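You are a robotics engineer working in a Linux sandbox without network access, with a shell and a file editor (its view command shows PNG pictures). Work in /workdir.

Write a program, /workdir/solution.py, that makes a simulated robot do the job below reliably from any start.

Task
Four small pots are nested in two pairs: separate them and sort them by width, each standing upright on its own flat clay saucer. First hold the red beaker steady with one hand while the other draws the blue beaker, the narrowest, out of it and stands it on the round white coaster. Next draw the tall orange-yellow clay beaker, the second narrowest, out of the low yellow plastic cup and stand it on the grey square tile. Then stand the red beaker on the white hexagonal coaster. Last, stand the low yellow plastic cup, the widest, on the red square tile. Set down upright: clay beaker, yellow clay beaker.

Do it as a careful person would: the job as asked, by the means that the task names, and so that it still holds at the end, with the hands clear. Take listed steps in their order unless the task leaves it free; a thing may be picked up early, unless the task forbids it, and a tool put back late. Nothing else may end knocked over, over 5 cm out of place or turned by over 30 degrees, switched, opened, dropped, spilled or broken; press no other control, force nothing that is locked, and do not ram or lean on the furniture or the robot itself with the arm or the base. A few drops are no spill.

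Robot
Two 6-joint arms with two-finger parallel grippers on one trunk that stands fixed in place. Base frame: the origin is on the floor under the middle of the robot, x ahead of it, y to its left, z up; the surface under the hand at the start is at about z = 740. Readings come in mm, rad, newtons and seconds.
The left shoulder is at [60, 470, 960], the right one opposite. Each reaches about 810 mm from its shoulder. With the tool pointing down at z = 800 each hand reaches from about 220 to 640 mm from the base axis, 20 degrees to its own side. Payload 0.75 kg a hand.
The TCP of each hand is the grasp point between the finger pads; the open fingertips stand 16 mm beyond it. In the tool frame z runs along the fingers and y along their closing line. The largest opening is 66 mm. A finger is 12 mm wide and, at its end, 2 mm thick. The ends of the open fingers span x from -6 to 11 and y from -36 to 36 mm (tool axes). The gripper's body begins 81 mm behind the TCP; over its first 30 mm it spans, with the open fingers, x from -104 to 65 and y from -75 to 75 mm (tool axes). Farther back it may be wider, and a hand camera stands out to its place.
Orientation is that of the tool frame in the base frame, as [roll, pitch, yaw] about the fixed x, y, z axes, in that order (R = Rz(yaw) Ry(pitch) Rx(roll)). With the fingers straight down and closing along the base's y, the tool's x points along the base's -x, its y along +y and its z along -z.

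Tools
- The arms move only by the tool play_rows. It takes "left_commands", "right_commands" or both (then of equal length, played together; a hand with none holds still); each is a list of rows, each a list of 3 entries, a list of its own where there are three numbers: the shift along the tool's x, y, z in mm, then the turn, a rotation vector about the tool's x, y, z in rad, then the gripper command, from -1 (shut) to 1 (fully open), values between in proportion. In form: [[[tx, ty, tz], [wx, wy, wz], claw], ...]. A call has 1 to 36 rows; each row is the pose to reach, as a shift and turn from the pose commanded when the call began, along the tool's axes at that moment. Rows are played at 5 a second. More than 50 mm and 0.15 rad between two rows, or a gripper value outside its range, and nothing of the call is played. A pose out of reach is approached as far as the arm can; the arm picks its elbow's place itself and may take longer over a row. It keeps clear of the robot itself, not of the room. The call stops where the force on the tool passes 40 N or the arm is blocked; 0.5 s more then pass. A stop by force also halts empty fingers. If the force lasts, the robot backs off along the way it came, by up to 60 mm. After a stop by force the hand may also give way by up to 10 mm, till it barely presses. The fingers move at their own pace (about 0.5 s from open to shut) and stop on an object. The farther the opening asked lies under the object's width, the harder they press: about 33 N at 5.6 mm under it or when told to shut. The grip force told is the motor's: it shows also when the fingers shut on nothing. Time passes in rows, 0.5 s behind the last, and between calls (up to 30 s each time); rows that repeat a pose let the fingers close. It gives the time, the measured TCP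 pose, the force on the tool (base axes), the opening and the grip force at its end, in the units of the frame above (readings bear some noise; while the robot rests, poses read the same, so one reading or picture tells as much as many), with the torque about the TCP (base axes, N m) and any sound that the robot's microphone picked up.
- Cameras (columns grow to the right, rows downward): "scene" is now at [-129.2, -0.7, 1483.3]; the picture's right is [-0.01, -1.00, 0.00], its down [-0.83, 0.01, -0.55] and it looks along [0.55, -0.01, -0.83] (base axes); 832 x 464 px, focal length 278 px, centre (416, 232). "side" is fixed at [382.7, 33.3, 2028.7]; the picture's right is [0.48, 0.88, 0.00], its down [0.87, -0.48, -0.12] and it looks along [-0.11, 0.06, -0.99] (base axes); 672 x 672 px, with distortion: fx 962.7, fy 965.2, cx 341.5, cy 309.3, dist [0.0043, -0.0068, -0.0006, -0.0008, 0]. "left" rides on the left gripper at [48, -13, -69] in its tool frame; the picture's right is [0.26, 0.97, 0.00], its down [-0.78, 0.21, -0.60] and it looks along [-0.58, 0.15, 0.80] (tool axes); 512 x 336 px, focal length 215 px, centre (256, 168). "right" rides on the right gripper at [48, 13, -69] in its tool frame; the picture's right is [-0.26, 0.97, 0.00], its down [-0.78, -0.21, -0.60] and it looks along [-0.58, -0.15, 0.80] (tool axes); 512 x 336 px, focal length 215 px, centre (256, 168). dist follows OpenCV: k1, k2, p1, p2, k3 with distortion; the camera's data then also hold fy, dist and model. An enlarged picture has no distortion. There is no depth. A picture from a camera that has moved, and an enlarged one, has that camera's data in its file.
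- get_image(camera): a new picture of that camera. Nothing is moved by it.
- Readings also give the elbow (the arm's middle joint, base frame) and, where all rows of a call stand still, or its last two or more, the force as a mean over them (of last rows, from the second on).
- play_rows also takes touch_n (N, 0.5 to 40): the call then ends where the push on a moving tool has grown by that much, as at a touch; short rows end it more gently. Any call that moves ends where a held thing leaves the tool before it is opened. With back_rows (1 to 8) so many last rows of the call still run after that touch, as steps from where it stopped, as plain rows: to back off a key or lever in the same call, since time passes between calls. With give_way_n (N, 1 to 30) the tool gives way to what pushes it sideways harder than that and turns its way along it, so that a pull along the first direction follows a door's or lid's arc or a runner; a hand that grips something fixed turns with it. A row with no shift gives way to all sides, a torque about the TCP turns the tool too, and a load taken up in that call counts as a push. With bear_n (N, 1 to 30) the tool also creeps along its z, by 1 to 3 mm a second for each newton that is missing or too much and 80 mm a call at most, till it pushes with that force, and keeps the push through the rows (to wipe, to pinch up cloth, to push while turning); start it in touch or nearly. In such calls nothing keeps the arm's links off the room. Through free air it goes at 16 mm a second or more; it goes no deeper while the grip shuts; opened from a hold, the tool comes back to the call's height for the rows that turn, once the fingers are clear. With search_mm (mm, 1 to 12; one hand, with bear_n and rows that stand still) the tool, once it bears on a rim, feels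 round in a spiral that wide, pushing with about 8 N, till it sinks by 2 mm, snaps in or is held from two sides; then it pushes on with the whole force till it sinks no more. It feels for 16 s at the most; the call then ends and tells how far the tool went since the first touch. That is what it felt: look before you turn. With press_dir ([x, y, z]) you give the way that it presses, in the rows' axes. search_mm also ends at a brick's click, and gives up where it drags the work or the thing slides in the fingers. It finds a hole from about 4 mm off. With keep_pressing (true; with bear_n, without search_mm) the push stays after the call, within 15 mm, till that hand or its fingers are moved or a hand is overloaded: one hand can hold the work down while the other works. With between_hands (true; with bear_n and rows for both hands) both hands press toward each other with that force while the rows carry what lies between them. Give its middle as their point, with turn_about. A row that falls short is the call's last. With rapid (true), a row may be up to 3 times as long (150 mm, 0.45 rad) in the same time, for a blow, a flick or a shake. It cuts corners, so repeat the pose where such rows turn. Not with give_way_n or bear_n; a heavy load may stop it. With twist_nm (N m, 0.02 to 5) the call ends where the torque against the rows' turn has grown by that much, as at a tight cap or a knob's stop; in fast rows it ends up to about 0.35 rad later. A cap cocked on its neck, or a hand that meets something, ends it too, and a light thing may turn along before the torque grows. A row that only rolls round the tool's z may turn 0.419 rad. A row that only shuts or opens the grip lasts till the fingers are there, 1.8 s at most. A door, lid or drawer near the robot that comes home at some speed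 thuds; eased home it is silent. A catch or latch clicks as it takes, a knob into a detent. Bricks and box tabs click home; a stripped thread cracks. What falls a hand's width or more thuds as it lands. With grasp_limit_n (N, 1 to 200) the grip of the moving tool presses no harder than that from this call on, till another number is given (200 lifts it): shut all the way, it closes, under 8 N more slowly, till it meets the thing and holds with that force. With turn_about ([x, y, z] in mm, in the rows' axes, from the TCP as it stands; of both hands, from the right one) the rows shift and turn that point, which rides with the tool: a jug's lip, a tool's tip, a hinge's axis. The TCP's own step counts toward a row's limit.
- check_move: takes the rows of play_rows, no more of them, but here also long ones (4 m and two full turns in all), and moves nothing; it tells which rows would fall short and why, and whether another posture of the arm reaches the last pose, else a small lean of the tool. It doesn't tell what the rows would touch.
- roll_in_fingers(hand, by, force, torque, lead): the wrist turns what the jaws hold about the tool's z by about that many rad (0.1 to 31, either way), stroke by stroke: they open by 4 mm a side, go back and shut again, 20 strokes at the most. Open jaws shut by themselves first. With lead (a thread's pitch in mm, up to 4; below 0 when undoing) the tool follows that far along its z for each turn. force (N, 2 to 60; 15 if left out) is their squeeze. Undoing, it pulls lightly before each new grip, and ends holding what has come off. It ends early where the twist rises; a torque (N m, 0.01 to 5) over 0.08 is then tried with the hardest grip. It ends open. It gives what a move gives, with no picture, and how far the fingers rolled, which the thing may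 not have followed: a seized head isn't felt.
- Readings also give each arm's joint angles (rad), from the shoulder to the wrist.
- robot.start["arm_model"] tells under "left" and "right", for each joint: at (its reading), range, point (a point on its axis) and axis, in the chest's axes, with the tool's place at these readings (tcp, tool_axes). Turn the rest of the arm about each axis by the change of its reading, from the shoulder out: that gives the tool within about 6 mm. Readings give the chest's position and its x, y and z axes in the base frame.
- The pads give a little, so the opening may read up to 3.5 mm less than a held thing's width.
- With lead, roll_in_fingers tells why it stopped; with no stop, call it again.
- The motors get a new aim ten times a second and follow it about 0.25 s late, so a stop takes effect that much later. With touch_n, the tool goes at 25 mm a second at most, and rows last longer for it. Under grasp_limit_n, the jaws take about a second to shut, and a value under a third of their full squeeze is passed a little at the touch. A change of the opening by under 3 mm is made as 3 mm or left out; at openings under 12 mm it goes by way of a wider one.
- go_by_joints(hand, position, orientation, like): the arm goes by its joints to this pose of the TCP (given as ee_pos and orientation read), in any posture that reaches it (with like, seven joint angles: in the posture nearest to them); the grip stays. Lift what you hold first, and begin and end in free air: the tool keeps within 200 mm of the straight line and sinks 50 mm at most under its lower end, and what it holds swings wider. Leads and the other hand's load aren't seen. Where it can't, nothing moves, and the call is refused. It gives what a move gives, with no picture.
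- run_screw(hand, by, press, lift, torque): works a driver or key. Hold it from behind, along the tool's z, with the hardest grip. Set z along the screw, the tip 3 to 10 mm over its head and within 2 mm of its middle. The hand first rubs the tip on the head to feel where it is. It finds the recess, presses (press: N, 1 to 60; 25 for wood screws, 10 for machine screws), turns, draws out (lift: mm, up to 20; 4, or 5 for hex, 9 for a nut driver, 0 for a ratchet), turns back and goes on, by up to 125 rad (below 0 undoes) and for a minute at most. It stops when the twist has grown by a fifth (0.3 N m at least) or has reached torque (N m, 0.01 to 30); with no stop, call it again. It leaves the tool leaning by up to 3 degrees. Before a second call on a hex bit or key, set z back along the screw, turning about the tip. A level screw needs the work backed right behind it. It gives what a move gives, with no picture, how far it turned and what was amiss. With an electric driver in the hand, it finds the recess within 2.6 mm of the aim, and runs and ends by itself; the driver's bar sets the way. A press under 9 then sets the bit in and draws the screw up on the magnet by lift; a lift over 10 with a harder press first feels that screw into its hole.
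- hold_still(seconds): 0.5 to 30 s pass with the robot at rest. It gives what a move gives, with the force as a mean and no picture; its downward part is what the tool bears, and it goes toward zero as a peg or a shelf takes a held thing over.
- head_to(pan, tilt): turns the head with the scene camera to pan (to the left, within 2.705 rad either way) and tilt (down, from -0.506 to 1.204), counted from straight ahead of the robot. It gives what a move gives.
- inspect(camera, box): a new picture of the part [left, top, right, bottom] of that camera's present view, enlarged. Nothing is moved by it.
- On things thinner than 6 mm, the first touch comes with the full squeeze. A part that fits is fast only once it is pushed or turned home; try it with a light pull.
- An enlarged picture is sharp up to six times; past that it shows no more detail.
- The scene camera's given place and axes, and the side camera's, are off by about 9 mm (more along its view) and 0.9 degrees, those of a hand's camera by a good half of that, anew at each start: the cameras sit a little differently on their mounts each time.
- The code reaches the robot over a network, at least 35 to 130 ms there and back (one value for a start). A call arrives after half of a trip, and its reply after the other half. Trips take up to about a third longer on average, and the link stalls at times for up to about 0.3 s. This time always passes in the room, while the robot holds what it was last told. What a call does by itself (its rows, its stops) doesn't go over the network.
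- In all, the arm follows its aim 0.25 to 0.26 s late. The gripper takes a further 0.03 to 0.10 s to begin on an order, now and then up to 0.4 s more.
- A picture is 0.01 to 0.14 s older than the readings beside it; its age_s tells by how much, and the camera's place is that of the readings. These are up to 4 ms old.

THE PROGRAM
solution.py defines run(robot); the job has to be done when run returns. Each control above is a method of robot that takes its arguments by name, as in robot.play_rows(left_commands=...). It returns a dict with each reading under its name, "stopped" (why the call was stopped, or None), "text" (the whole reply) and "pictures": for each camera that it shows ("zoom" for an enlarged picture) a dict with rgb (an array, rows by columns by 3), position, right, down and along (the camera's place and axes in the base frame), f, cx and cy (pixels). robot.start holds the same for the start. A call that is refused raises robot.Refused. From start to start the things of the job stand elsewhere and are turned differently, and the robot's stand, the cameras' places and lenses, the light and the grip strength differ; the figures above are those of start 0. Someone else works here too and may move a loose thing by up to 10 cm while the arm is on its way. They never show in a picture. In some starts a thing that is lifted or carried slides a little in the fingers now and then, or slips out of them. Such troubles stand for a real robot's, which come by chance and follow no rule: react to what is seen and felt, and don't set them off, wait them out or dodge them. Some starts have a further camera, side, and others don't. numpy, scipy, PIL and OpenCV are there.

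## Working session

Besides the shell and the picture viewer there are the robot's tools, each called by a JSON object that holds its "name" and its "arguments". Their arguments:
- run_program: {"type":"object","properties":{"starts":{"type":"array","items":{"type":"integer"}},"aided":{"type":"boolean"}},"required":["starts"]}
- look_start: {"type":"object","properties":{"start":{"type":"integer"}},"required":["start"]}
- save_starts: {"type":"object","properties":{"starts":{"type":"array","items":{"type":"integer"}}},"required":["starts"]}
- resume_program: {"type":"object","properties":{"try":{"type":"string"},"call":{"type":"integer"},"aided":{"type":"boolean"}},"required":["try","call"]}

Start 0 reads:
clock: 0.0
left_ee_pos: [404.9, 341.4, 997.2]
left_orientation: [3.136, -0.009, 3.14]
left_ft_force: [0.2, 0.1, 0.1]
left_ft_torque: [-0.01, -0.01, -0.04]
left_width: 66.0
left_gripper_force: 0.1
left_joint angles: [0.358, 0.056, 0.0, 1.716, -0.002, 1.382, 0.354]
left_elbow: [131.0, 442.9, 1256.0]
right_ee_pos: [285.5, -50.0, 1052.6]
right_orientation: [-3.13, -0.005, 3.14]
right_ft_force: [-0.5, 1.4, 0.7]
right_ft_torque: [-0.07, 0.01, 0.0]
right_width: 66.0
right_gripper_force: 0.0
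right_joint angles: [1.079, 0.445, 0.0, 0.967, 0.0, 1.742, 1.079]
right_elbow: [147.1, -309.0, 1205.1]
chest position: [-0.1, -0.1, 960.1]
chest axes: [[1.0, -0.0002, 0.0], [0.0002, 1.0, 0.0], [0.0, 0.0, 1.0]]
head pan, tilt: [-0.009, 0.983]
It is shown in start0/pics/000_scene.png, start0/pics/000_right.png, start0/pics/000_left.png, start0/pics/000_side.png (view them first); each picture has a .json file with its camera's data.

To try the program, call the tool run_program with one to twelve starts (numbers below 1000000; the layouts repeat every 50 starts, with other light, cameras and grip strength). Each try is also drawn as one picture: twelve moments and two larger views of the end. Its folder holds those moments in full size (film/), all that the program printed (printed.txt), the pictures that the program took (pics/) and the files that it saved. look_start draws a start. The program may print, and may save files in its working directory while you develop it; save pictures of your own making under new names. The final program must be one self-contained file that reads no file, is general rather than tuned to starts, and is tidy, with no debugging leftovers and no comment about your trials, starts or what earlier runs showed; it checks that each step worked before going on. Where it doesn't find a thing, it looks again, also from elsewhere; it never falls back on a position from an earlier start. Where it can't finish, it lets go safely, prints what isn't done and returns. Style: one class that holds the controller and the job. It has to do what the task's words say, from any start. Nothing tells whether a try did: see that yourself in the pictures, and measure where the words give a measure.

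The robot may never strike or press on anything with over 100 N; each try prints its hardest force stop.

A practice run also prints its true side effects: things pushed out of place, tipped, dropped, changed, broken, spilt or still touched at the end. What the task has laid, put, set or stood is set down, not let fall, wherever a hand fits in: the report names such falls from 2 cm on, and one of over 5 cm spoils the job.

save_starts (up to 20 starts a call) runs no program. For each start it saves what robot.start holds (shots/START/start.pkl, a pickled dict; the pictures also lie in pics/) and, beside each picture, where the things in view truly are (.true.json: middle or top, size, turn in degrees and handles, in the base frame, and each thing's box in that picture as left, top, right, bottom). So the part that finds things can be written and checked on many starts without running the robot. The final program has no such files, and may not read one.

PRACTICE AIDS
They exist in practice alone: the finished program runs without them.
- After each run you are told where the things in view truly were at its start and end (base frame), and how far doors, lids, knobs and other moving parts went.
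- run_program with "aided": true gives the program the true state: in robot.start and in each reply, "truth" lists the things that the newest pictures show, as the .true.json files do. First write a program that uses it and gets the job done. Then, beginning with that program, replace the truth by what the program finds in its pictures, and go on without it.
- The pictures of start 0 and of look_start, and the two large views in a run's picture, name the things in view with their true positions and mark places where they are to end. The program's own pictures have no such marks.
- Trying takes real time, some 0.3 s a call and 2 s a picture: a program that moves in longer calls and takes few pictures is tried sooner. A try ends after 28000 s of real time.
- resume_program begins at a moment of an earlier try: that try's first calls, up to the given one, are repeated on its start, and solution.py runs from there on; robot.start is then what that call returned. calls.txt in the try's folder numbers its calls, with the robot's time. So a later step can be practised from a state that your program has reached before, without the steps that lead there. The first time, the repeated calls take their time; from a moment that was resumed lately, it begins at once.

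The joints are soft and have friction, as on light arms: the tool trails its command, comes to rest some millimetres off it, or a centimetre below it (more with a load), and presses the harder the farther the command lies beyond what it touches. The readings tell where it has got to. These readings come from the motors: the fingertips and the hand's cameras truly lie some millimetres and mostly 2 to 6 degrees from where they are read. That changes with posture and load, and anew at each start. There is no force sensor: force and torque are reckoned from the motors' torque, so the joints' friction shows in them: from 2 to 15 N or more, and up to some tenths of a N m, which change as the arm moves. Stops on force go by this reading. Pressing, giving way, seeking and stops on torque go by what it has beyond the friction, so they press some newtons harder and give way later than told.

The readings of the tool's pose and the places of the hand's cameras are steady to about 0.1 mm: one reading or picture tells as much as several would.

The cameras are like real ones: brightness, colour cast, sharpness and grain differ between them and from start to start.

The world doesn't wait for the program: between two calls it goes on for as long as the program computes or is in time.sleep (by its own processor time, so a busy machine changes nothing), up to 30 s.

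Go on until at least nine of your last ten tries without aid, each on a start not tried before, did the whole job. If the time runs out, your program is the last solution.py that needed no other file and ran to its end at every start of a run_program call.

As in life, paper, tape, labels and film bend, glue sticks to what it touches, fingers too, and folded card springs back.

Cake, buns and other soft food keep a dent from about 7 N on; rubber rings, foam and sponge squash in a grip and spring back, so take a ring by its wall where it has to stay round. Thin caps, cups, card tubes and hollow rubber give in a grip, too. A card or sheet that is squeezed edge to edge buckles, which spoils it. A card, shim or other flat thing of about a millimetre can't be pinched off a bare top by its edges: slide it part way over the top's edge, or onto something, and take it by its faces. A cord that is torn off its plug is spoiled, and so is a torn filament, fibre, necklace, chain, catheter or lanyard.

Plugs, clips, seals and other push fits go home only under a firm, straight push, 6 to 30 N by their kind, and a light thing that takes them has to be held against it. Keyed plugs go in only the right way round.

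```bash
cd /workdir; ls -laR . | head -50; cat start0/pics/*.json; nproc; free -g; python3 -V; python3 -c "import cv2, scipy, numpy; print(cv2.__version__, scipy.__version__, numpy.__version__)"; pip list 2>/dev/null
```

```text
.:
total 16
drwxr-xr-x  4 agent agent 4096 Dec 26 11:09 .
drwxr-xr-x 22 root  root  4096 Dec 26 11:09 ..
drwxr-xr-x  2 agent agent 4096 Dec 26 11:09 pics
drwxr-xr-x  3 agent agent 4096 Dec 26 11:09 start0

./pics:
total 8
drwxr-xr-x 2 agent agent 4096 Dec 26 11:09 .
drwxr-xr-x 4 agent agent 4096 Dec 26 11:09 ..

./start0:
total 12
drwxr-xr-x 3 agent agent 4096 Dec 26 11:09 .
drwxr-xr-x 4 agent agent 4096 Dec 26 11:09 ..
drwxr-xr-x 2 agent agent 4096 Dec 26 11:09 pics

./start0/pics:
total 1728
drwxr-xr-x 2 agent agent   4096 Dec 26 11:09 .
drwxr-xr-x 3 agent agent   4096 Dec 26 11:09 ..
-rw-r--r-- 1 agent agent    196 Jan  1  1970 000_left.json
-rw-r--r-- 1 agent agent 270630 Jan  1  1970 000_left.png
-rw-r--r-- 1 agent agent    197 Jan  1  1970 000_right.json
-rw-r--r-- 1 agent agent 294286 Jan  1  1970 000_right.png
-rw-r--r-- 1 agent agent    194 Jan  1  1970 000_scene.json
-rw-r--r-- 1 agent agent 480250 Jan  1  1970 000_scene.png
-rw-r--r-- 1 agent agent    274 Jan  1  1970 000_side.json
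-rw-r--r-- 1 agent agent 688290 Jan  1  1970 000_side.png
{"position": [357.8, 328.1, 1068.1], "right": [-0.2559, 0.9666, 0.0069], "down": [0.7805, 0.2024, 0.5915], "along": [0.5704, 0.1567, -0.8063], "f": 215.2, "cx": 256.0, "cy": 168.0, "age_s": 0.053}{"position": [238.0, -35.9, 1121.4], "right": [0.2553, 0.9668, -0.0126], "down": [0.7787, -0.1979, 0.5954], "along": [0.5731, -0.1618, -0.8033], "f": 215.2, "cx": 256.0, "cy": 168.0, "age_s": 0.05}{"position": [-129.2, -0.7, 1483.3], "right": [-0.0095, -1.0, 0.0], "down": [-0.8321, 0.0079, -0.5546], "along": [0.5545, -0.0053, -0.8321], "f": 277.5, "cx": 416.0, "cy": 232.0, "age_s": 0.047}{"position": [382.7, 33.3, 2028.7], "right": [0.4835, 0.8753, 0.0], "down": [0.8688, -0.4799, -0.1216], "along": [-0.1064, 0.0588, -0.9926], "f": 962.7, "cx": 341.5, "cy": 309.3, "fy": 965.2, "dist": [0.0043, -0.0068, -0.0006, -0.0008, 0], "model": "radial", "age_s": 0.049}2
               total        used        free      shared  buff/cache   available
Mem:               3           0           3           0           0           3
Swap:              0           0           0
Python 3.13.15
4.12.0 1.16.1 2.3.5
```

View /workdir/start0/pics/000_scene.png

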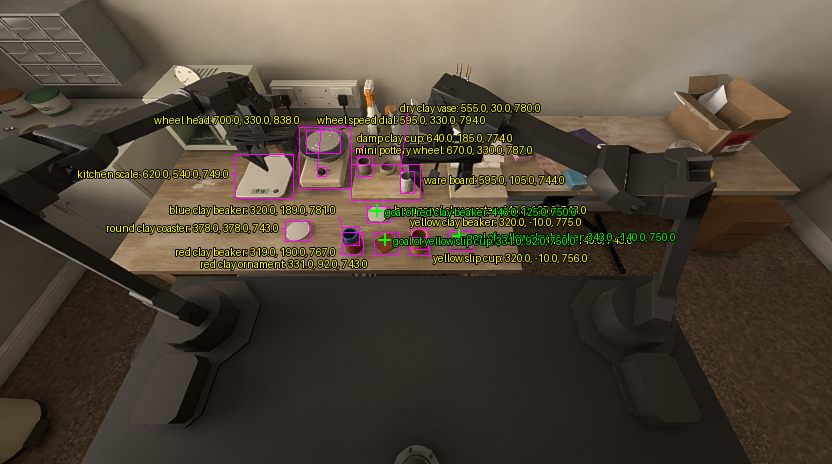

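View /workdir/start0/pics/000_right.png

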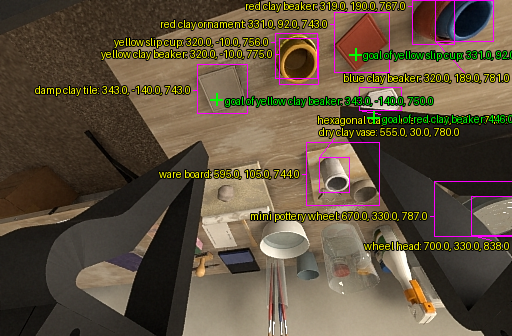

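View /workdir/start0/pics/000_left.png

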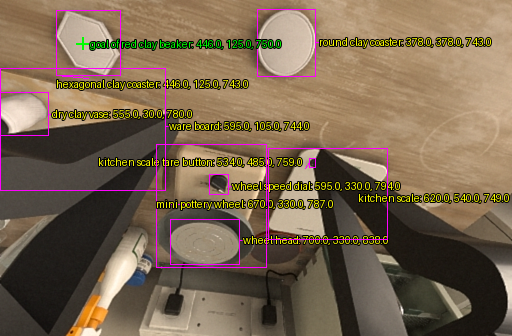

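View /workdir/start0/pics/000_side.png

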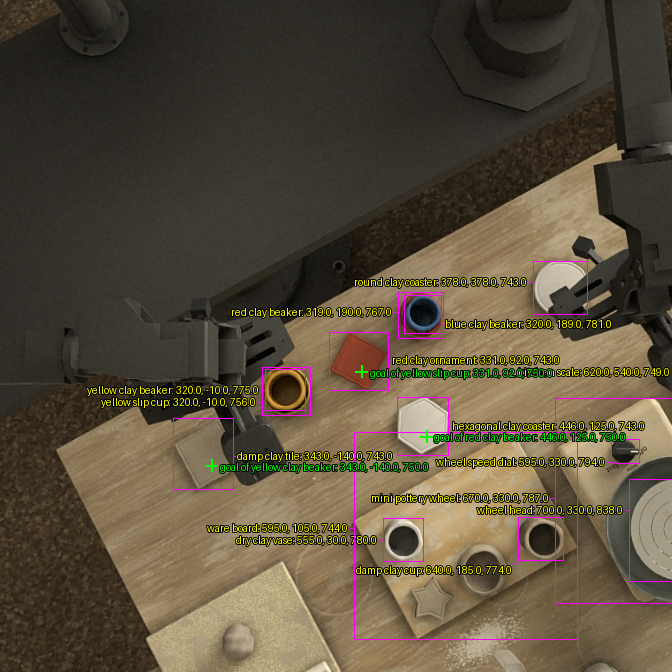

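{"name": "save_starts", "arguments": {"starts": [0,1,2,3,4,5,6,7,8,9,10,11,12,13,14,15,16,17,18,19]}}

```text
shots/0: start.pkl, pics/000_scene.true.json, pics/000_right.true.json, pics/000_left.true.json, pics/000_side.true.json
shots/1: start.pkl, pics/000_scene.true.json, pics/000_right.true.json, pics/000_left.true.json, pics/000_side.true.json
shots/2: start.pkl, pics/000_scene.true.json, pics/000_right.true.json, pics/000_left.true.json, pics/000_side.true.json
shots/3: start.pkl, pics/000_scene.true.json, pics/000_right.true.json, pics/000_left.true.json, pics/000_side.true.json
shots/4: start.pkl, pics/000_scene.true.json, pics/000_right.true.json, pics/000_left.true.json, pics/000_side.true.json
shots/5: start.pkl, pics/000_scene.true.json, pics/000_right.true.json, pics/000_left.true.json, pics/000_side.true.json
shots/6: start.pkl, pics/000_scene.true.json, pics/000_right.true.json, pics/000_left.true.json, pics/000_side.true.json
shots/7: start.pkl, pics/000_scene.true.json, pics/000_right.true.json, pics/000_left.true.json, pics/000_side.true.json
shots/8: start.pkl, pics/000_scene.true.json, pics/000_right.true.json, pics/000_left.true.json, pics/000_side.true.json
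shots/9: start.pkl, pics/000_scene.true.json, pics/000_right.true.json, pics/000_left.true.json, pics/000_side.true.json
shots/10: start.pkl, pics/000_scene.true.json, pics/000_right.true.json, pics/000_left.true.json, pics/000_side.true.json
shots/11: start.pkl, pics/000_scene.true.json, pics/000_right.true.json, pics/000_left.true.json, pics/000_side.true.json
shots/12: start.pkl, pics/000_scene.true.json, pics/000_right.true.json, pics/000_left.true.json, pics/000_side.true.json
shots/13: start.pkl, pics/000_scene.true.json, pics/000_right.true.json, pics/000_left.true.json, pics/000_side.true.json
shots/14: start.pkl, pics/000_scene.true.json, pics/000_right.true.json, pics/000_left.true.json, pics/000_side.true.json
shots/15: start.pkl, pics/000_scene.true.json, pics/000_right.true.json, pics/000_left.true.json, pics/000_side.true.json
shots/16: start.pkl, pics/000_scene.true.json, pics/000_right.true.json, pics/000_left.true.json, pics/000_side.true.json
shots/17: start.pkl, pics/000_scene.true.json, pics/000_right.true.json, pics/000_left.true.json, pics/000_side.true.json
shots/18: start.pkl, pics/000_scene.true.json, pics/000_right.true.json, pics/000_left.true.json, pics/000_side.true.json
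shots/19: start.pkl, pics/000_scene.true.json, pics/000_right.true.json, pics/000_left.true.json, pics/000_side.true.json
```

```bash
cd /workdir; ls -R shots/0; cat shots/0/pics/000_scene.true.json; echo; python3 -c "
import pickle
s=pickle.load(open('shots/0/start.pkl','rb'))
for k,v in s.items():
    if k=='pictures':
        for c,p in v.items():
            print(c,{a:(b.shape if a=='rgb' else b) for a,b in p.items()})
    else: print(k,repr(v))
"
```

```text
shots/0:
pics
start.pkl

shots/0/pics:
000_left.json
000_left.png
000_left.true.json
000_right.json
000_right.png
000_right.true.json
000_scene.json
000_scene.png
000_scene.true.json
000_side.json
000_side.png
000_side.true.json
{"time_s": 0.0, "things": [{"name": "red clay beaker", "centre": [319.0, 190.0, 767.0], "size": [56.0, 58.0, 53.0], "yaw": -90.0, "tilt": 0, "foot_top_z": [740.0, 793.0], "box": [342, 232, 363, 254]}, {"name": "blue clay beaker", "centre": [320.0, 189.0, 781.0], "size": [45.0, 45.0, 71.0], "yaw": -90.0, "tilt": 0, "foot_top_z": [746.0, 817.0], "box": [342, 227, 359, 245]}, {"name": "round clay coaster", "centre": [378.0, 378.0, 743.0], "size": [76.0, 77.0, 7.0], "yaw": -129.0, "tilt": 0, "foot_top_z": [740.0, 747.0], "box": [285, 221, 310, 241]}, {"name": "yellow clay beaker", "centre": [320.0, -10.0, 775.0], "size": [51.0, 51.0, 62.0], "yaw": -90.0, "tilt": 0, "foot_top_z": [744.0, 806.0], "box": [410, 228, 428, 249]}, {"name": "damp clay tile", "centre": [343.0, -140.0, 743.0], "size": [69.0, 69.0, 7.0], "yaw": 91.0, "tilt": 0, "foot_top_z": [740.0, 747.0], "box": [449, 230, 473, 250]}, {"name": "hexagonal clay coaster", "centre": [446.0, 125.0, 743.0], "size": [76.0, 67.0, 7.0], "yaw": 87.0, "tilt": 0, "foot_top_z": [740.0, 747.0], "box": [367, 206, 390, 222]}, {"name": "yellow slip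 cup", "centre": [320.0, -10.0, 756.0], "size": [62.0, 60.0, 33.0], "yaw": -90.0, "tilt": 0, "foot_top_z": [740.0, 772.0], "box": [409, 237, 429, 255]}, {"name": "red clay ornament", "centre": [331.0, 92.0, 743.0], "size": [59.0, 58.0, 7.0], "yaw": 123.0, "tilt": 0, "foot_top_z": [740.0, 747.0], "box": [374, 232, 399, 254]}, {"name": "wheel speed dial", "centre": [595.0, 330.0, 794.0], "handles": [[595.0, 330.0, 799.0]], "moves": "turns", "axis": [0.0, 0.0, -1.0], "pivot": [595.0, 330.0, 786.0], "now": 0.0, "shut_open": [0.0, 120.0], "box": [317, 167, 326, 176]}, {"name": "kitchen scale tare button", "centre": [534.0, 485.0, 759.0], "handles": [[534.0, 485.0, 761.0]], "moves": "slides", "axis": [0.0, 0.0, -1.0], "now": -0.0, "shut_open": [0.0, 2.0]}, {"name": "wheel head", "centre": [700.0, 330.0, 838.0], "moves": "turns", "axis": [0.0, 0.0, 1.0], "pivot": [700.0, 330.0, 740.0], "now": 0.0, "shut_open": [0.0, 180.0], "box": [306, 130, 340, 153]}, {"name": "mini pottery wheel", "centre": [670.0, 330.0, 787.0], "size": [176.0, 231.0, 93.0], "yaw": -90.0, "tilt": 0, "foot_top_z": [740.0, 833.0], "box": [299, 127, 351, 188]}, {"name": "damp clay cup", "centre": [640.0, 185.0, 774.0], "size": [50.0, 49.0, 51.0], "yaw": -90.0, "tilt": 0, "foot_top_z": [749.0, 800.0], "box": [357, 157, 372, 176]}, {"name": "kitchen scale", "centre": [620.0, 540.0, 749.0], "size": [170.0, 220.0, 18.0], "yaw": -90.0, "tilt": 0, "foot_top_z": [740.0, 758.0], "box": [235, 154, 293, 198]}, {"name": "dry clay vase", "centre": [555.0, 30.0, 780.0], "size": [48.0, 47.0, 63.0], "yaw": -90.0, "tilt": 0, "foot_top_z": [749.0, 812.0], "box": [400, 171, 414, 193]}, {"name": "ware board", "centre": [595.0, 105.0, 744.0], "size": [240.0, 170.0, 9.0], "yaw": -90.0, "tilt": 0, "foot_top_z": [740.0, 749.0], "box":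 [351, 164, 420, 200]}]}
stopped None
text 'clock: 0.0\nleft_ee_pos: [404.9, 341.4, 997.2]\nleft_orientation: [3.136, -0.009, 3.14]\nleft_ft_force: [0.2, 0.1, 0.1]\nleft_ft_torque: [-0.01, -0.01, -0.04]\nleft_width: 66.0\nleft_gripper_force: 0.1\nleft_joint angles: [0.358, 0.056, 0.0, 1.716, -0.002, 1.382, 0.354]\nleft_elbow: [131.0, 442.9, 1256.0]\nright_ee_pos: [285.5, -50.0, 1052.6]\nright_orientation: [-3.13, -0.005, 3.14]\nright_ft_force: [-0.5, 1.4, 0.7]\nright_ft_torque: [-0.07, 0.01, 0.0]\nright_width: 66.0\nright_gripper_force: 0.0\nright_joint angles: [1.079, 0.445, 0.0, 0.967, 0.0, 1.742, 1.079]\nright_elbow: [147.1, -309.0, 1205.1]\nchest position: [-0.1, -0.1, 960.1]\nchest axes: [[1.0, -0.0002, 0.0], [0.0002, 1.0, 0.0], [0.0, 0.0, 1.0]]\nhead pan, tilt: [-0.009, 0.983]'
clock 0.0
left_ee_pos [404.9, 341.4, 997.2]
left_orientation [3.136, -0.009, 3.14]
left_ft_force [0.2, 0.1, 0.1]
left_ft_torque [-0.01, -0.01, -0.04]
left_width 66.0
left_gripper_force 0.1
left_joint angles [0.358, 0.056, 0.0, 1.716, -0.002, 1.382, 0.354]
left_elbow [131.0, 442.9, 1256.0]
right_ee_pos [285.5, -50.0, 1052.6]
right_orientation [-3.13, -0.005, 3.14]
right_ft_force [-0.5, 1.4, 0.7]
right_ft_torque [-0.07, 0.01, 0.0]
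right_width 66.0
right_gripper_force 0.0
right_joint angles [1.079, 0.445, 0.0, 0.967, 0.0, 1.742, 1.079]
right_elbow [147.1, -309.0, 1205.1]
chest position [-0.1, -0.1, 960.1]
chest axes [[1.0, -0.0002, 0.0], [0.0002, 1.0, 0.0], [0.0, 0.0, 1.0]]
head pan, tilt [-0.009, 0.983]
scene {'position': array([-1.2920e+02, -7.0000e-01,  1.4833e+03]), 'right': array([-0.0095, -1.    ,  0.    ]), 'down': array([-0.8321,  0.0079, -0.5546]), 'along': array([ 0.5545, -0.0053, -0.8321]), 'f': 277.5, 'cx': 416.0, 'cy': 232.0, 'age_s': 0.047, 'rgb': (464, 832, 3)}
right {'position': array([ 238. ,  -35.9, 1121.4]), 'right': array([ 0.2553,  0.9668, -0.0126]), 'down': array([ 0.7787, -0.1979,  0.5954]), 'along': array([ 0.5731, -0.1618, -0.8033]), 'f': 215.2, 'cx': 256.0, 'cy': 168.0, 'age_s': 0.05, 'rgb': (336, 512, 3)}
left {'position': array([ 357.8,  328.1, 1068.1]), 'right': array([-0.2559,  0.9666,  0.0069]), 'down': array([0.7805, 0.2024, 0.5915]), 'along': array([ 0.5704,  0.1567, -0.8063]), 'f': 215.2, 'cx': 256.0, 'cy': 168.0, 'age_s': 0.053, 'rgb': (336, 512, 3)}
side {'position': array([ 382.7,   33.3, 2028.7]), 'right': array([0.4835, 0.8753, 0.    ]), 'down': array([ 0.8688, -0.4799, -0.1216]), 'along': array([-0.1064,  0.0588, -0.9926]), 'f': 962.7, 'cx': 341.5, 'cy': 309.3, 'fy': 965.2, 'dist': array([ 0.0043, -0.0068, -0.0006, -0.0008,  0.    ]), 'model': 'radial', 'age_s': 0.049, 'rgb': (672, 672, 3)}
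arm_model {'left': {'at': [0.35709, 0.05498, 0.0, 1.71514, -0.00122, 1.38213, 0.35483], 'range': [[-3.05433, 3.05433], [-1.81514, 1.22173], [0.0, 0.0], [0.03491, 3.10669], [-3.05433, 3.05433], [-1.8326, 2.19911], [-3.05433, 3.05433]], 'point': [[60.0, 470.0, -48.1], [60.0, 470.0, 0.0], [60.0, 470.0, 0.0], [131.2, 443.4, 296.3], [314.8, 374.9, 256.7], [406.7, 340.6, 236.9], [405.7, 341.2, 132.1]], 'axis': [[0.0, 0.0, -1.0], [0.3496, 0.9369, 0.0], [0.0, 0.0, 0.0], [0.3496, 0.9369, 0.0], [-0.9183, 0.3427, 0.198], [0.3498, 0.9368, 0.0013], [0.0096, -0.0049, 0.9999]], 'slides': [False, False, False, False, False, False, False], 'tcp': [404.8, 341.6, 37.1], 'tool_axes': [[-1.0, 0.0017, 0.0088], [0.0017, 1.0, 0.0049], [-0.0088, 0.0049, -0.9999]]}, 'right': {'at': [1.07809, 0.44576, 0.0, 0.96656, -0.00017, 1.74254, 1.07826], 'range': [[-3.05433, 3.05433], [-1.81514, 1.22173], [0.0, 0.0], [0.03491, 3.10669], [-3.05433, 3.05433], [-1.8326, 2.19911], [-3.05433, 3.05433]], 'point': [[60.0, -470.0, -48.0], [60.0, -470.0, 0.0], [60.0, -470.0, 0.0], [146.6, -308.7, 245.0], [240.0, -134.7, 276.6], [286.7, -47.7, 292.4], [286.1, -48.9, 187.6]], 'axis': [[0.0, 0.0, 1.0], [-0.8811, 0.4729, 0.0], [0.0, 0.0, 0.0], [-0.8811, 0.4729, 0.0], [0.467, 0.87, 0.1578], [-0.8811, 0.473, -0.0002], [-0.0061, -0.0118, -0.9999]], 'slides': [False, False, False, False, False, False, False], 'tcp': [285.6, -50.0, 92.6], 'tool_axes': [[-1.0, 0.001, 0.0053], [0.0009, 0.9999, -0.0118], [-0.0053, -0.0118, -0.9999]]}}
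```

{"name": "save_starts", "arguments": {"starts": [20,21,22,23,24,25,26,27,28,29,30,31,32,33,34,35,36,37,38,39]}}

```text
shots/20: start.pkl, pics/000_scene.true.json, pics/000_right.true.json, pics/000_left.true.json, pics/000_side.true.json
shots/21: start.pkl, pics/000_scene.true.json, pics/000_right.true.json, pics/000_left.true.json, pics/000_side.true.json
shots/22: start.pkl, pics/000_scene.true.json, pics/000_right.true.json, pics/000_left.true.json, pics/000_side.true.json
shots/23: start.pkl, pics/000_scene.true.json, pics/000_right.true.json, pics/000_left.true.json, pics/000_side.true.json
shots/24: start.pkl, pics/000_scene.true.json, pics/000_right.true.json, pics/000_left.true.json, pics/000_side.true.json
shots/25: start.pkl, pics/000_scene.true.json, pics/000_right.true.json, pics/000_left.true.json, pics/000_side.true.json
shots/26: start.pkl, pics/000_scene.true.json, pics/000_right.true.json, pics/000_left.true.json, pics/000_side.true.json
shots/27: start.pkl, pics/000_scene.true.json, pics/000_right.true.json, pics/000_left.true.json, pics/000_side.true.json
shots/28: start.pkl, pics/000_scene.true.json, pics/000_right.true.json, pics/000_left.true.json, pics/000_side.true.json
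shots/29: start.pkl, pics/000_scene.true.json, pics/000_right.true.json, pics/000_left.true.json, pics/000_side.true.json
shots/30: start.pkl, pics/000_scene.true.json, pics/000_right.true.json, pics/000_left.true.json, pics/000_side.true.json
shots/31: start.pkl, pics/000_scene.true.json, pics/000_right.true.json, pics/000_left.true.json, pics/000_side.true.json
shots/32: start.pkl, pics/000_scene.true.json, pics/000_right.true.json, pics/000_left.true.json, pics/000_side.true.json
shots/33: start.pkl, pics/000_scene.true.json, pics/000_right.true.json, pics/000_left.true.json, pics/000_side.true.json
shots/34: start.pkl, pics/000_scene.true.json, pics/000_right.true.json, pics/000_left.true.json, pics/000_side.true.json
shots/35: start.pkl, pics/000_scene.true.json, pics/000_right.true.json, pics/000_left.true.json, pics/000_side.true.json
shots/36: start.pkl, pics/000_scene.true.json, pics/000_right.true.json, pics/000_left.true.json, pics/000_side.true.json
shots/37: start.pkl, pics/000_scene.true.json, pics/000_right.true.json, pics/000_left.true.json, pics/000_side.true.json
shots/38: start.pkl, pics/000_scene.true.json, pics/000_right.true.json, pics/000_left.true.json, pics/000_side.true.json
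shots/39: start.pkl, pics/000_scene.true.json, pics/000_right.true.json, pics/000_left.true.json, pics/000_side.true.json
```

```bash
cd /workdir; cat > tl.py <<'E'
import json,glob,pickle,sys
import numpy as np
def truth(s):
    T={}
    for f in glob.glob(f'shots/{s}/pics/*.true.json'):
        for t in json.load(open(f))['things']: T.setdefault(t['name'],t)
    return T
def start(s): return pickle.load(open(f'shots/{s}/start.pkl','rb'))
E
python3 -c "
from tl import *
for s in range(20):
    T=truth(s); S=start(s)
    print('==',s,list(S['pictures']),S['left_ee_pos'],S['right_ee_pos'],S['head pan, tilt'],S['pictures']['scene']['position'],S['pictures']['scene']['f'],S['pictures']['left']['f'], S['chest position'])
    for n,t in T.items():
        if 'size' in t and (s<3 or n in ('red clay beaker','blue clay beaker','round clay coaster','yellow clay beaker','damp clay tile','hexagonal clay coaster','yellow slip cup','red clay ornament')): print('   ',n,t['centre'],t['size'],t['yaw'],t['tilt'],t['foot_top_z'])
"
```

```text
== 0 ['scene', 'right', 'left', 'side'] [404.9, 341.4, 997.2] [285.5, -50.0, 1052.6] [-0.009, 0.983] [-1.2920e+02 -7.0000e-01  1.4833e+03] 277.5 215.2 [-0.1, -0.1, 960.1]
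    red clay beaker [319.0, 190.0, 767.0] [56.0, 58.0, 53.0] -90.0 0 [740.0, 793.0]
    blue clay beaker [320.0, 189.0, 781.0] [45.0, 45.0, 71.0] -90.0 0 [746.0, 817.0]
    round clay coaster [378.0, 378.0, 743.0] [76.0, 77.0, 7.0] -129.0 0 [740.0, 747.0]
    yellow clay beaker [320.0, -10.0, 775.0] [51.0, 51.0, 62.0] -90.0 0 [744.0, 806.0]
    damp clay tile [343.0, -140.0, 743.0] [69.0, 69.0, 7.0] 91.0 0 [740.0, 747.0]
    hexagonal clay coaster [446.0, 125.0, 743.0] [76.0, 67.0, 7.0] 87.0 0 [740.0, 747.0]
    yellow slip cup [320.0, -10.0, 756.0] [62.0, 60.0, 33.0] -90.0 0 [740.0, 772.0]
    red clay ornament [331.0, 92.0, 743.0] [59.0, 58.0, 7.0] 123.0 0 [740.0, 747.0]
    mini pottery wheel [670.0, 330.0, 787.0] [176.0, 231.0, 93.0] -90.0 0 [740.0, 833.0]
    damp clay cup [640.0, 185.0, 774.0] [50.0, 49.0, 51.0] -90.0 0 [749.0, 800.0]
    kitchen scale [620.0, 540.0, 749.0] [170.0, 220.0, 18.0] -90.0 0 [740.0, 758.0]
    dry clay vase [555.0, 30.0, 780.0] [48.0, 47.0, 63.0] -90.0 0 [749.0, 812.0]
    ware board [595.0, 105.0, 744.0] [240.0, 170.0, 9.0] -90.0 0 [740.0, 749.0]
== 1 ['scene', 'right', 'left', 'side'] [354.0, 222.7, 1015.4] [340.6, -96.6, 1016.5] [-0.136, 1.052] [-134.9   -9.9 1478.2] 290.0 215.2 [-0.1, 0.1, 960.1]
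    red clay beaker [369.0, 190.0, 767.0] [56.0, 58.0, 53.0] -90.0 0 [740.0, 793.0]
    blue clay beaker [370.0, 190.0, 781.0] [45.0, 45.0, 71.0] -90.0 0 [746.0, 817.0]
    round clay coaster [519.0, 280.0, 743.0] [76.0, 77.0, 7.0] -113.0 0 [740.0, 747.0]
    yellow clay beaker [370.0, -10.0, 775.0] [51.0, 51.0, 62.0] -90.0 0 [744.0, 806.0]
    damp clay tile [450.0, -170.0, 743.0] [69.0, 69.0, 7.0] -152.0 0 [740.0, 747.0]
    hexagonal clay coaster [412.0, 82.0, 743.0] [76.0, 67.0, 7.0] -76.0 0 [740.0, 747.0]
    yellow slip cup [370.0, -10.0, 756.0] [62.0, 60.0, 33.0] -90.0 0 [740.0, 772.0]
    red clay ornament [516.0, 30.0, 743.0] [59.0, 58.0, 7.0] 48.0 0 [740.0, 747.0]
    dry clay vase [605.0, 30.0, 780.0] [48.0, 47.0, 63.0] -90.0 0 [749.0, 812.0]
    ware board [645.0, 105.0, 744.0] [240.0, 170.0, 9.0] -90.0 0 [740.0, 749.0]
    damp clay cup [690.0, 185.0, 774.0] [50.0, 49.0, 51.0] -90.0 0 [749.0, 800.0]
    canvas board [645.0, -220.0, 746.0] [200.0, 170.0, 12.0] -90.0 0 [740.0, 752.0]
    damp clay bowl [692.0, 100.0, 762.0] [63.0, 64.0, 26.0] -90.0 0 [749.0, 775.0]
== 2 ['scene', 'right', 'left', 'side'] [401.4, 115.3, 967.5] [270.6, -104.1, 1073.3] [-0.22, 0.852] [-122.6  -18.9 1494.2] 373.8 215.2 [0.1, -0.1, 960.0]
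    red clay beaker [369.0, 90.0, 767.0] [56.0, 58.0, 53.0] -90.0 0 [740.0, 793.0]
    blue clay beaker [370.0, 90.0, 781.0] [45.0, 45.0, 71.0] -90.0 0 [746.0, 817.0]
    round clay coaster [447.0, 228.0, 743.0] [76.0, 77.0, 7.0] 39.0 0 [740.0, 747.0]
    yellow clay beaker [370.0, -110.0, 775.0] [51.0, 51.0, 62.0] -90.0 0 [744.0, 806.0]
    damp clay tile [380.0, -214.0, 743.0] [69.0, 69.0, 7.0] 159.0 0 [740.0, 747.0]
    hexagonal clay coaster [455.0, 36.0, 743.0] [76.0, 67.0, 7.0] 69.0 0 [740.0, 747.0]
    yellow slip cup [370.0, -110.0, 756.0] [62.0, 60.0, 33.0] -90.0 0 [740.0, 772.0]
    red clay ornament [506.0, -105.0, 743.0] [59.0, 58.0, 7.0] -171.0 0 [740.0, 747.0]
    dry clay vase [605.0, -70.0, 780.0] [48.0, 47.0, 63.0] -90.0 0 [749.0, 812.0]
    ware board [645.0, 5.0, 744.0] [240.0, 170.0, 9.0] -90.0 0 [740.0, 749.0]
    damp clay cup [690.0, 85.0, 774.0] [50.0, 49.0, 51.0] -90.0 0 [749.0, 800.0]
    damp clay bowl [692.0, 0.0, 762.0] [63.0, 64.0, 26.0] -90.0 0 [749.0, 775.0]
    mini pottery wheel [720.0, 230.0, 787.0] [176.0, 231.0, 93.0] -90.0 0 [740.0, 833.0]
== 3 ['scene', 'right', 'left', 'side'] [324.0, 143.4, 999.4] [327.3, -135.3, 1062.0] [-0.262, 0.833] [-122.4  -22.8 1495.8] 370.8 215.2 [0.0, -0.1, 960.1]
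    red clay beaker [319.0, 140.0, 767.0] [56.0, 58.0, 53.0] -90.0 0 [740.0, 793.0]
    blue clay beaker [320.0, 139.0, 781.0] [45.0, 45.0, 71.0] -90.0 0 [746.0, 817.0]
    round clay coaster [431.0, 159.0, 743.0] [76.0, 77.0, 7.0] -73.0 0 [740.0, 747.0]
    yellow clay beaker [320.0, -60.0, 775.0] [51.0, 51.0, 62.0] -90.0 0 [744.0, 806.0]
    damp clay tile [438.0, -262.0, 743.0] [69.0, 69.0, 7.0] -132.0 0 [740.0, 747.0]
    hexagonal clay coaster [462.0, 56.0, 743.0] [76.0, 67.0, 7.0] -95.0 0 [740.0, 747.0]
    yellow slip cup [320.0, -60.0, 756.0] [62.0, 60.0, 33.0] -90.0 0 [740.0, 772.0]
    red clay ornament [342.0, 60.0, 743.0] [59.0, 58.0, 7.0] 174.0 0 [740.0, 747.0]
== 4 ['scene', 'right', 'left', 'side'] [323.1, 144.5, 1006.8] [342.9, -87.5, 1009.1] [0.389, 0.942] [-122.4   34.8 1472.1] 357.0 215.2 [0.1, -0.2, 960.1]
    red clay beaker [269.0, 140.0, 767.0] [56.0, 58.0, 53.0] -90.0 0 [740.0, 793.0]
    blue clay beaker [270.0, 140.0, 781.0] [45.0, 45.0, 71.0] -90.0 0 [746.0, 817.0]
    round clay coaster [421.0, 276.0, 743.0] [76.0, 77.0, 7.0] 11.0 0 [740.0, 747.0]
    yellow clay beaker [270.0, -60.0, 775.0] [51.0, 51.0, 62.0] -90.0 0 [744.0, 806.0]
    damp clay tile [369.0, -212.0, 743.0] [69.0, 69.0, 7.0] -172.0 0 [740.0, 747.0]
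    hexagonal clay coaster [398.0, 96.0, 743.0] [76.0, 67.0, 7.0] -82.0 0 [740.0, 747.0]
    yellow slip cup [270.0, -60.0, 756.0] [62.0, 60.0, 33.0] -90.0 0 [740.0, 772.0]
    red clay ornament [345.0, -27.0, 743.0] [59.0, 58.0, 7.0] 94.0 0 [740.0, 747.0]
== 5 ['scene', 'right', 'left', 'side'] [363.6, 345.7, 1043.5] [345.3, -75.2, 967.5] [-0.202, 1.148] [-140.8  -13.8 1465.8] 328.9 215.2 [-0.2, -0.2, 959.9]
    red clay beaker [319.0, 190.0, 767.0] [56.0, 58.0, 53.0] -90.0 0 [740.0, 793.0]
    blue clay beaker [320.0, 189.0, 781.0] [45.0, 45.0, 71.0] -90.0 0 [746.0, 817.0]
    round clay coaster [444.0, 300.0, 743.0] [76.0, 77.0, 7.0] 90.0 0 [740.0, 747.0]
    yellow clay beaker [320.0, -10.0, 775.0] [51.0, 51.0, 62.0] -90.0 0 [744.0, 806.0]
    damp clay tile [278.0, -112.0, 743.0] [69.0, 69.0, 7.0] -52.0 0 [740.0, 747.0]
    hexagonal clay coaster [434.0, 141.0, 743.0] [76.0, 67.0, 7.0] -164.0 0 [740.0, 747.0]
    yellow slip cup [320.0, -10.0, 756.0] [62.0, 60.0, 33.0] -90.0 0 [740.0, 772.0]
    red clay ornament [333.0, 90.0, 743.0] [59.0, 58.0, 7.0] -139.0 0 [740.0, 747.0]
== 6 ['scene', 'right', 'left', 'side'] [405.6, 366.5, 990.9] [352.5, -28.3, 967.5] [-0.017, 0.956] [-1.2730e+02 -1.3000e+00  1.4854e+03] 365.6 215.2 [0.1, 0.2, 960.1]
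    red clay beaker [369.0, 190.0, 767.0] [56.0, 58.0, 53.0] -90.0 0 [740.0, 793.0]
    blue clay beaker [370.0, 189.0, 781.0] [45.0, 45.0, 71.0] -90.0 0 [746.0, 817.0]
    round clay coaster [402.0, 291.0, 743.0] [76.0, 77.0, 7.0] -76.0 0 [740.0, 747.0]
    yellow clay beaker [370.0, -10.0, 775.0] [51.0, 51.0, 62.0] -90.0 0 [744.0, 806.0]
    damp clay tile [353.0, -94.0, 743.0] [69.0, 69.0, 7.0] -86.0 0 [740.0, 747.0]
    hexagonal clay coaster [517.0, 160.0, 743.0] [76.0, 67.0, 7.0] -90.0 0 [740.0, 747.0]
    yellow slip cup [370.0, -10.0, 756.0] [62.0, 60.0, 33.0] -90.0 0 [740.0, 772.0]
    red clay ornament [387.0, 109.0, 743.0] [59.0, 58.0, 7.0] -98.0 0 [740.0, 747.0]
== 7 ['scene', 'right', 'left', 'side'] [372.8, 188.2, 993.2] [271.4, -103.2, 1069.4] [0.194, 0.763] [-117.1   17.6 1502.1] 308.1 215.2 [0.0, 0.1, 960.0]
    red clay beaker [369.0, 90.0, 767.0] [56.0, 58.0, 53.0] -90.0 0 [740.0, 793.0]
    blue clay beaker [370.0, 89.0, 781.0] [45.0, 45.0, 71.0] -90.0 0 [746.0, 817.0]
    round clay coaster [517.0, 265.0, 743.0] [76.0, 77.0, 7.0] -158.0 0 [740.0, 747.0]
    yellow clay beaker [370.0, -110.0, 775.0] [51.0, 51.0, 62.0] -90.0 0 [744.0, 806.0]
    damp clay tile [542.0, -158.0, 743.0] [69.0, 69.0, 7.0] -168.0 0 [740.0, 747.0]
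    hexagonal clay coaster [377.0, -16.0, 743.0] [76.0, 67.0, 7.0] 175.0 0 [740.0, 747.0]
    yellow slip cup [370.0, -110.0, 756.0] [62.0, 60.0, 33.0] -90.0 0 [740.0, 772.0]
    red clay ornament [479.0, 60.0, 743.0] [59.0, 58.0, 7.0] -78.0 0 [740.0, 747.0]
== 8 ['scene', 'right', 'left', 'side'] [357.7, 292.6, 1066.0] [345.3, -75.8, 967.5] [0.059, 0.977] [-128.9    4.6 1483.8] 355.7 215.2 [-0.0, -0.1, 959.9]
    red clay beaker [369.0, 190.0, 767.0] [56.0, 58.0, 53.0] -90.0 0 [740.0, 793.0]
    blue clay beaker [370.0, 190.0, 781.0] [45.0, 45.0, 71.0] -90.0 0 [746.0, 817.0]
    round clay coaster [478.0, 382.0, 743.0] [76.0, 77.0, 7.0] -108.0 0 [740.0, 747.0]
    yellow clay beaker [370.0, -10.0, 775.0] [51.0, 51.0, 62.0] -90.0 0 [744.0, 806.0]
    damp clay tile [423.0, -192.0, 743.0] [69.0, 69.0, 7.0] 69.0 0 [740.0, 747.0]
    hexagonal clay coaster [476.0, 284.0, 743.0] [76.0, 67.0, 7.0] 172.0 0 [740.0, 747.0]
    yellow slip cup [370.0, -10.0, 756.0] [62.0, 60.0, 33.0] -90.0 0 [740.0, 772.0]
    red clay ornament [431.0, 74.0, 743.0] [59.0, 58.0, 7.0] 21.0 0 [740.0, 747.0]
== 9 ['scene', 'right', 'left', 'side'] [323.7, 142.5, 1015.7] [333.4, -119.9, 1036.1] [-0.175, 1.045] [-134.9  -12.7 1478.6] 331.6 215.2 [0.0, -0.0, 960.0]
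    red clay beaker [369.0, 140.0, 767.0] [56.0, 58.0, 53.0] -90.0 0 [740.0, 793.0]
    blue clay beaker [370.0, 139.0, 781.0] [45.0, 45.0, 71.0] -90.0 0 [746.0, 817.0]
    round clay coaster [551.0, 283.0, 743.0] [76.0, 77.0, 7.0] -5.0 0 [740.0, 747.0]
    yellow clay beaker [370.0, -60.0, 775.0] [51.0, 51.0, 62.0] -90.0 0 [744.0, 806.0]
    damp clay tile [383.0, -197.0, 743.0] [69.0, 69.0, 7.0] -73.0 0 [740.0, 747.0]
    hexagonal clay coaster [449.0, 118.0, 743.0] [76.0, 67.0, 7.0] -95.0 0 [740.0, 747.0]
    yellow slip cup [370.0, -60.0, 756.0] [62.0, 60.0, 33.0] -90.0 0 [740.0, 772.0]
    red clay ornament [509.0, -117.0, 743.0] [59.0, 58.0, 7.0] -84.0 0 [740.0, 747.0]
== 10 ['scene', 'right', 'left', 'side'] [379.2, 176.2, 1006.4] [388.7, -153.0, 968.4] [0.009, 0.824] [-1.1880e+02  8.0000e-01  1.4966e+03] 385.5 215.2 [-0.1, -0.0, 960.0]
    red clay beaker [319.0, 140.0, 767.0] [56.0, 58.0, 53.0] -90.0 0 [740.0, 793.0]
    blue clay beaker [320.0, 139.0, 781.0] [45.0, 45.0, 71.0] -90.0 0 [746.0, 817.0]
    round clay coaster [463.0, 229.0, 743.0] [76.0, 77.0, 7.0] 59.0 0 [740.0, 747.0]
    yellow clay beaker [320.0, -60.0, 775.0] [51.0, 51.0, 62.0] -90.0 0 [744.0, 806.0]
    damp clay tile [338.0, -203.0, 743.0] [69.0, 69.0, 7.0] 27.0 0 [740.0, 747.0]
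    hexagonal clay coaster [406.0, 90.0, 743.0] [76.0, 67.0, 7.0] 68.0 0 [740.0, 747.0]
    yellow slip cup [320.0, -60.0, 756.0] [62.0, 60.0, 33.0] -90.0 0 [740.0, 772.0]
    red clay ornament [428.0, -37.0, 743.0] [59.0, 58.0, 7.0] -5.0 0 [740.0, 747.0]
== 11 ['scene', 'right', 'left', 'side'] [329.3, 131.0, 1027.8] [331.5, -124.5, 1025.9] [0.318, 1.031] [-136.5   23.1 1479.6] 310.1 215.2 [-0.1, -0.1, 960.1]
    red clay beaker [319.0, 140.0, 767.0] [56.0, 58.0, 53.0] -90.0 0 [740.0, 793.0]
    blue clay beaker [320.0, 140.0, 781.0] [45.0, 45.0, 71.0] -90.0 0 [746.0, 817.0]
    round clay coaster [354.0, 241.0, 743.0] [76.0, 77.0, 7.0] 175.0 0 [740.0, 747.0]
    yellow clay beaker [320.0, -60.0, 775.0] [51.0, 51.0, 62.0] -90.0 0 [744.0, 806.0]
    damp clay tile [345.0, -234.0, 743.0] [69.0, 69.0, 7.0] 73.0 0 [740.0, 747.0]
    hexagonal clay coaster [449.0, 41.0, 743.0] [76.0, 67.0, 7.0] -97.0 0 [740.0, 747.0]
    yellow slip cup [320.0, -60.0, 756.0] [62.0, 60.0, 33.0] -90.0 0 [740.0, 772.0]
    red clay ornament [441.0, -58.0, 743.0] [59.0, 58.0, 7.0] 94.0 0 [740.0, 747.0]
== 12 ['scene', 'right', 'left', 'side'] [404.2, 206.9, 999.3] [270.5, -104.2, 1081.3] [-0.342, 0.946] [-131.3  -27.  1486.2] 332.2 215.2 [-0.1, 0.1, 959.8]
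    red clay beaker [319.0, 90.0, 767.0] [56.0, 58.0, 53.0] -90.0 0 [740.0, 793.0]
    blue clay beaker [320.0, 89.0, 781.0] [45.0, 45.0, 71.0] -90.0 0 [746.0, 817.0]
    round clay coaster [451.0, 239.0, 743.0] [76.0, 77.0, 7.0] 135.0 0 [740.0, 747.0]
    yellow clay beaker [320.0, -110.0, 775.0] [51.0, 51.0, 62.0] -90.0 0 [744.0, 806.0]
    damp clay tile [399.0, -225.0, 743.0] [69.0, 69.0, 7.0] 30.0 0 [740.0, 747.0]
    hexagonal clay coaster [444.0, 35.0, 743.0] [76.0, 67.0, 7.0] -83.0 0 [740.0, 747.0]
    yellow slip cup [320.0, -110.0, 756.0] [62.0, 60.0, 33.0] -90.0 0 [740.0, 772.0]
    red clay ornament [326.0, 7.0, 743.0] [59.0, 58.0, 7.0] -148.0 0 [740.0, 747.0]
== 13 ['scene', 'right', 'left', 'side'] [352.0, 302.8, 1064.4] [350.3, -48.2, 967.3] [0.36, 0.855] [-126.1   30.4 1493.9] 291.6 215.2 [0.1, -0.0, 959.9]
    red clay beaker [369.0, 190.0, 767.0] [56.0, 58.0, 53.0] -90.0 0 [740.0, 793.0]
    blue clay beaker [370.0, 189.0, 781.0] [45.0, 45.0, 71.0] -90.0 0 [746.0, 817.0]
    round clay coaster [541.0, 376.0, 743.0] [76.0, 77.0, 7.0] 84.0 0 [740.0, 747.0]
    yellow clay beaker [370.0, -10.0, 775.0] [51.0, 51.0, 62.0] -90.0 0 [744.0, 806.0]
    damp clay tile [367.0, -164.0, 743.0] [69.0, 69.0, 7.0] -69.0 0 [740.0, 747.0]
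    hexagonal clay coaster [514.0, 137.0, 743.0] [76.0, 67.0, 7.0] -94.0 0 [740.0, 747.0]
    yellow slip cup [370.0, -10.0, 756.0] [62.0, 60.0, 33.0] -90.0 0 [740.0, 772.0]
    red clay ornament [462.0, 10.0, 743.0] [59.0, 58.0, 7.0] -159.0 0 [740.0, 747.0]
== 14 ['scene', 'right', 'left', 'side'] [274.0, 95.2, 1072.9] [361.7, -210.2, 1038.0] [-0.34, 0.817] [-123.4  -29.6 1497.2] 344.1 215.2 [0.1, 0.0, 960.1]
    red clay beaker [319.0, 90.0, 767.0] [56.0, 58.0, 53.0] -90.0 0 [740.0, 793.0]
    blue clay beaker [320.0, 89.0, 781.0] [45.0, 45.0, 71.0] -90.0 0 [746.0, 817.0]
    round clay coaster [467.0, 270.0, 743.0] [76.0, 77.0, 7.0] -95.0 0 [740.0, 747.0]
    yellow clay beaker [320.0, -110.0, 775.0] [51.0, 51.0, 62.0] -90.0 0 [744.0, 806.0]
    damp clay tile [415.0, -297.0, 743.0] [69.0, 69.0, 7.0] 56.0 0 [740.0, 747.0]
    hexagonal clay coaster [459.0, 29.0, 743.0] [76.0, 67.0, 7.0] 165.0 0 [740.0, 747.0]
    yellow slip cup [320.0, -110.0, 756.0] [62.0, 60.0, 33.0] -90.0 0 [740.0, 772.0]
    red clay ornament [467.0, -116.0, 743.0] [59.0, 58.0, 7.0] -164.0 0 [740.0, 747.0]
== 15 ['scene', 'right', 'left', 'side'] [369.9, 309.5, 1059.2] [345.9, -75.2, 1021.3] [0.093, 1.04] [-133.8    6.8 1478.9] 297.6 215.2 [-0.1, 0.1, 959.9]
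    red clay beaker [369.0, 190.0, 767.0] [56.0, 58.0, 53.0] -90.0 0 [740.0, 793.0]
    blue clay beaker [370.0, 190.0, 781.0] [45.0, 45.0, 71.0] -90.0 0 [746.0, 817.0]
    round clay coaster [410.0, 342.0, 743.0] [76.0, 77.0, 7.0] 157.0 0 [740.0, 747.0]
    yellow clay beaker [370.0, -10.0, 775.0] [51.0, 51.0, 62.0] -90.0 0 [744.0, 806.0]
    damp clay tile [462.0, -158.0, 743.0] [69.0, 69.0, 7.0] -104.0 0 [740.0, 747.0]
    hexagonal clay coaster [500.0, 139.0, 743.0] [76.0, 67.0, 7.0] 141.0 0 [740.0, 747.0]
    yellow slip cup [370.0, -10.0, 756.0] [62.0, 60.0, 33.0] -90.0 0 [740.0, 772.0]
    red clay ornament [515.0, -13.0, 743.0] [59.0, 58.0, 7.0] -84.0 0 [740.0, 747.0]
== 16 ['scene', 'right', 'left', 'side'] [315.5, 161.5, 1070.1] [269.5, -106.8, 1064.6] [0.229, 1.045] [-135.8   16.5 1478.5] 379.0 215.2 [-0.0, -0.1, 960.1]
    red clay beaker [369.0, 90.0, 767.0] [56.0, 58.0, 53.0] -90.0 0 [740.0, 793.0]
    blue clay beaker [370.0, 90.0, 781.0] [45.0, 45.0, 71.0] -90.0 0 [746.0, 817.0]
    round clay coaster [369.0, 255.0, 743.0] [76.0, 77.0, 7.0] -58.0 0 [740.0, 747.0]
    yellow clay beaker [370.0, -110.0, 775.0] [51.0, 51.0, 62.0] -90.0 0 [744.0, 806.0]
    damp clay tile [417.0, -218.0, 743.0] [69.0, 69.0, 7.0] -18.0 0 [740.0, 747.0]
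    hexagonal clay coaster [478.0, 56.0, 743.0] [76.0, 67.0, 7.0] -18.0 0 [740.0, 747.0]
    yellow slip cup [370.0, -110.0, 756.0] [62.0, 60.0, 33.0] -90.0 0 [740.0, 772.0]
    red clay ornament [488.0, -69.0, 743.0] [59.0, 58.0, 7.0] -12.0 0 [740.0, 747.0]
== 17 ['scene', 'right', 'left', 'side'] [323.2, 145.5, 1012.7] [334.5, -115.1, 1015.0] [0.154, 0.972] [-129.4   12.  1484.1] 363.3 215.2 [-0.0, -0.1, 960.0]
    red clay beaker [369.0, 90.0, 767.0] [56.0, 58.0, 53.0] -90.0 0 [740.0, 793.0]
    blue clay beaker [370.0, 90.0, 781.0] [45.0, 45.0, 71.0] -90.0 0 [746.0, 817.0]
    round clay coaster [421.0, 232.0, 743.0] [76.0, 77.0, 7.0] -91.0 0 [740.0, 747.0]
    yellow clay beaker [370.0, -110.0, 775.0] [51.0, 51.0, 62.0] -90.0 0 [744.0, 806.0]
    damp clay tile [497.0, -177.0, 743.0] [69.0, 69.0, 7.0] 144.0 0 [740.0, 747.0]
    hexagonal clay coaster [363.0, 5.0, 743.0] [76.0, 67.0, 7.0] 2.0 0 [740.0, 747.0]
    yellow slip cup [370.0, -110.0, 756.0] [62.0, 60.0, 33.0] -90.0 0 [740.0, 772.0]
    red clay ornament [517.0, -16.0, 743.0] [59.0, 58.0, 7.0] 78.0 0 [740.0, 747.0]
== 18 ['scene', 'right', 'left', 'side'] [386.1, 298.9, 1039.6] [349.7, -54.5, 1004.0] [-0.152, 0.93] [-126.4  -12.3 1487.5] 284.8 215.2 [0.2, -0.0, 960.0]
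    red clay beaker [319.0, 190.0, 767.0] [56.0, 58.0, 53.0] -90.0 0 [740.0, 793.0]
    blue clay beaker [320.0, 189.0, 781.0] [45.0, 45.0, 71.0] -90.0 0 [746.0, 817.0]
    round clay coaster [438.0, 348.0, 743.0] [76.0, 77.0, 7.0] -178.0 0 [740.0, 747.0]
    yellow clay beaker [320.0, -10.0, 775.0] [51.0, 51.0, 62.0] -90.0 0 [744.0, 806.0]
    damp clay tile [411.0, -120.0, 743.0] [69.0, 69.0, 7.0] 69.0 0 [740.0, 747.0]
    hexagonal clay coaster [466.0, 150.0, 743.0] [76.0, 67.0, 7.0] -87.0 0 [740.0, 747.0]
    yellow slip cup [320.0, -10.0, 756.0] [62.0, 60.0, 33.0] -90.0 0 [740.0, 772.0]
    red clay ornament [422.0, 18.0, 743.0] [59.0, 58.0, 7.0] 10.0 0 [740.0, 747.0]
== 19 ['scene', 'right', 'left', 'side'] [386.5, 278.2, 997.9] [348.8, -59.3, 966.9] [0.134, 0.866] [-122.    11.4 1493. ] 331.9 215.2 [-0.1, 0.1, 960.0]
    red clay beaker [319.0, 190.0, 767.0] [56.0, 58.0, 53.0] -90.0 0 [740.0, 793.0]
    blue clay beaker [320.0, 190.0, 781.0] [45.0, 45.0, 71.0] -90.0 0 [746.0, 817.0]
    round clay coaster [307.0, 284.0, 743.0] [76.0, 77.0, 7.0] 52.0 0 [740.0, 747.0]
    yellow clay beaker [320.0, -10.0, 775.0] [51.0, 51.0, 62.0] -90.0 0 [744.0, 806.0]
    damp clay tile [344.0, -167.0, 743.0] [69.0, 69.0, 7.0] 30.0 0 [740.0, 747.0]
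    hexagonal clay coaster [416.0, 91.0, 743.0] [76.0, 67.0, 7.0] -57.0 0 [740.0, 747.0]
    yellow slip cup [320.0, -10.0, 756.0] [62.0, 60.0, 33.0] -90.0 0 [740.0, 772.0]
    red clay ornament [299.0, 93.0, 743.0] [59.0, 58.0, 7.0] -97.0 0 [740.0, 747.0]
```

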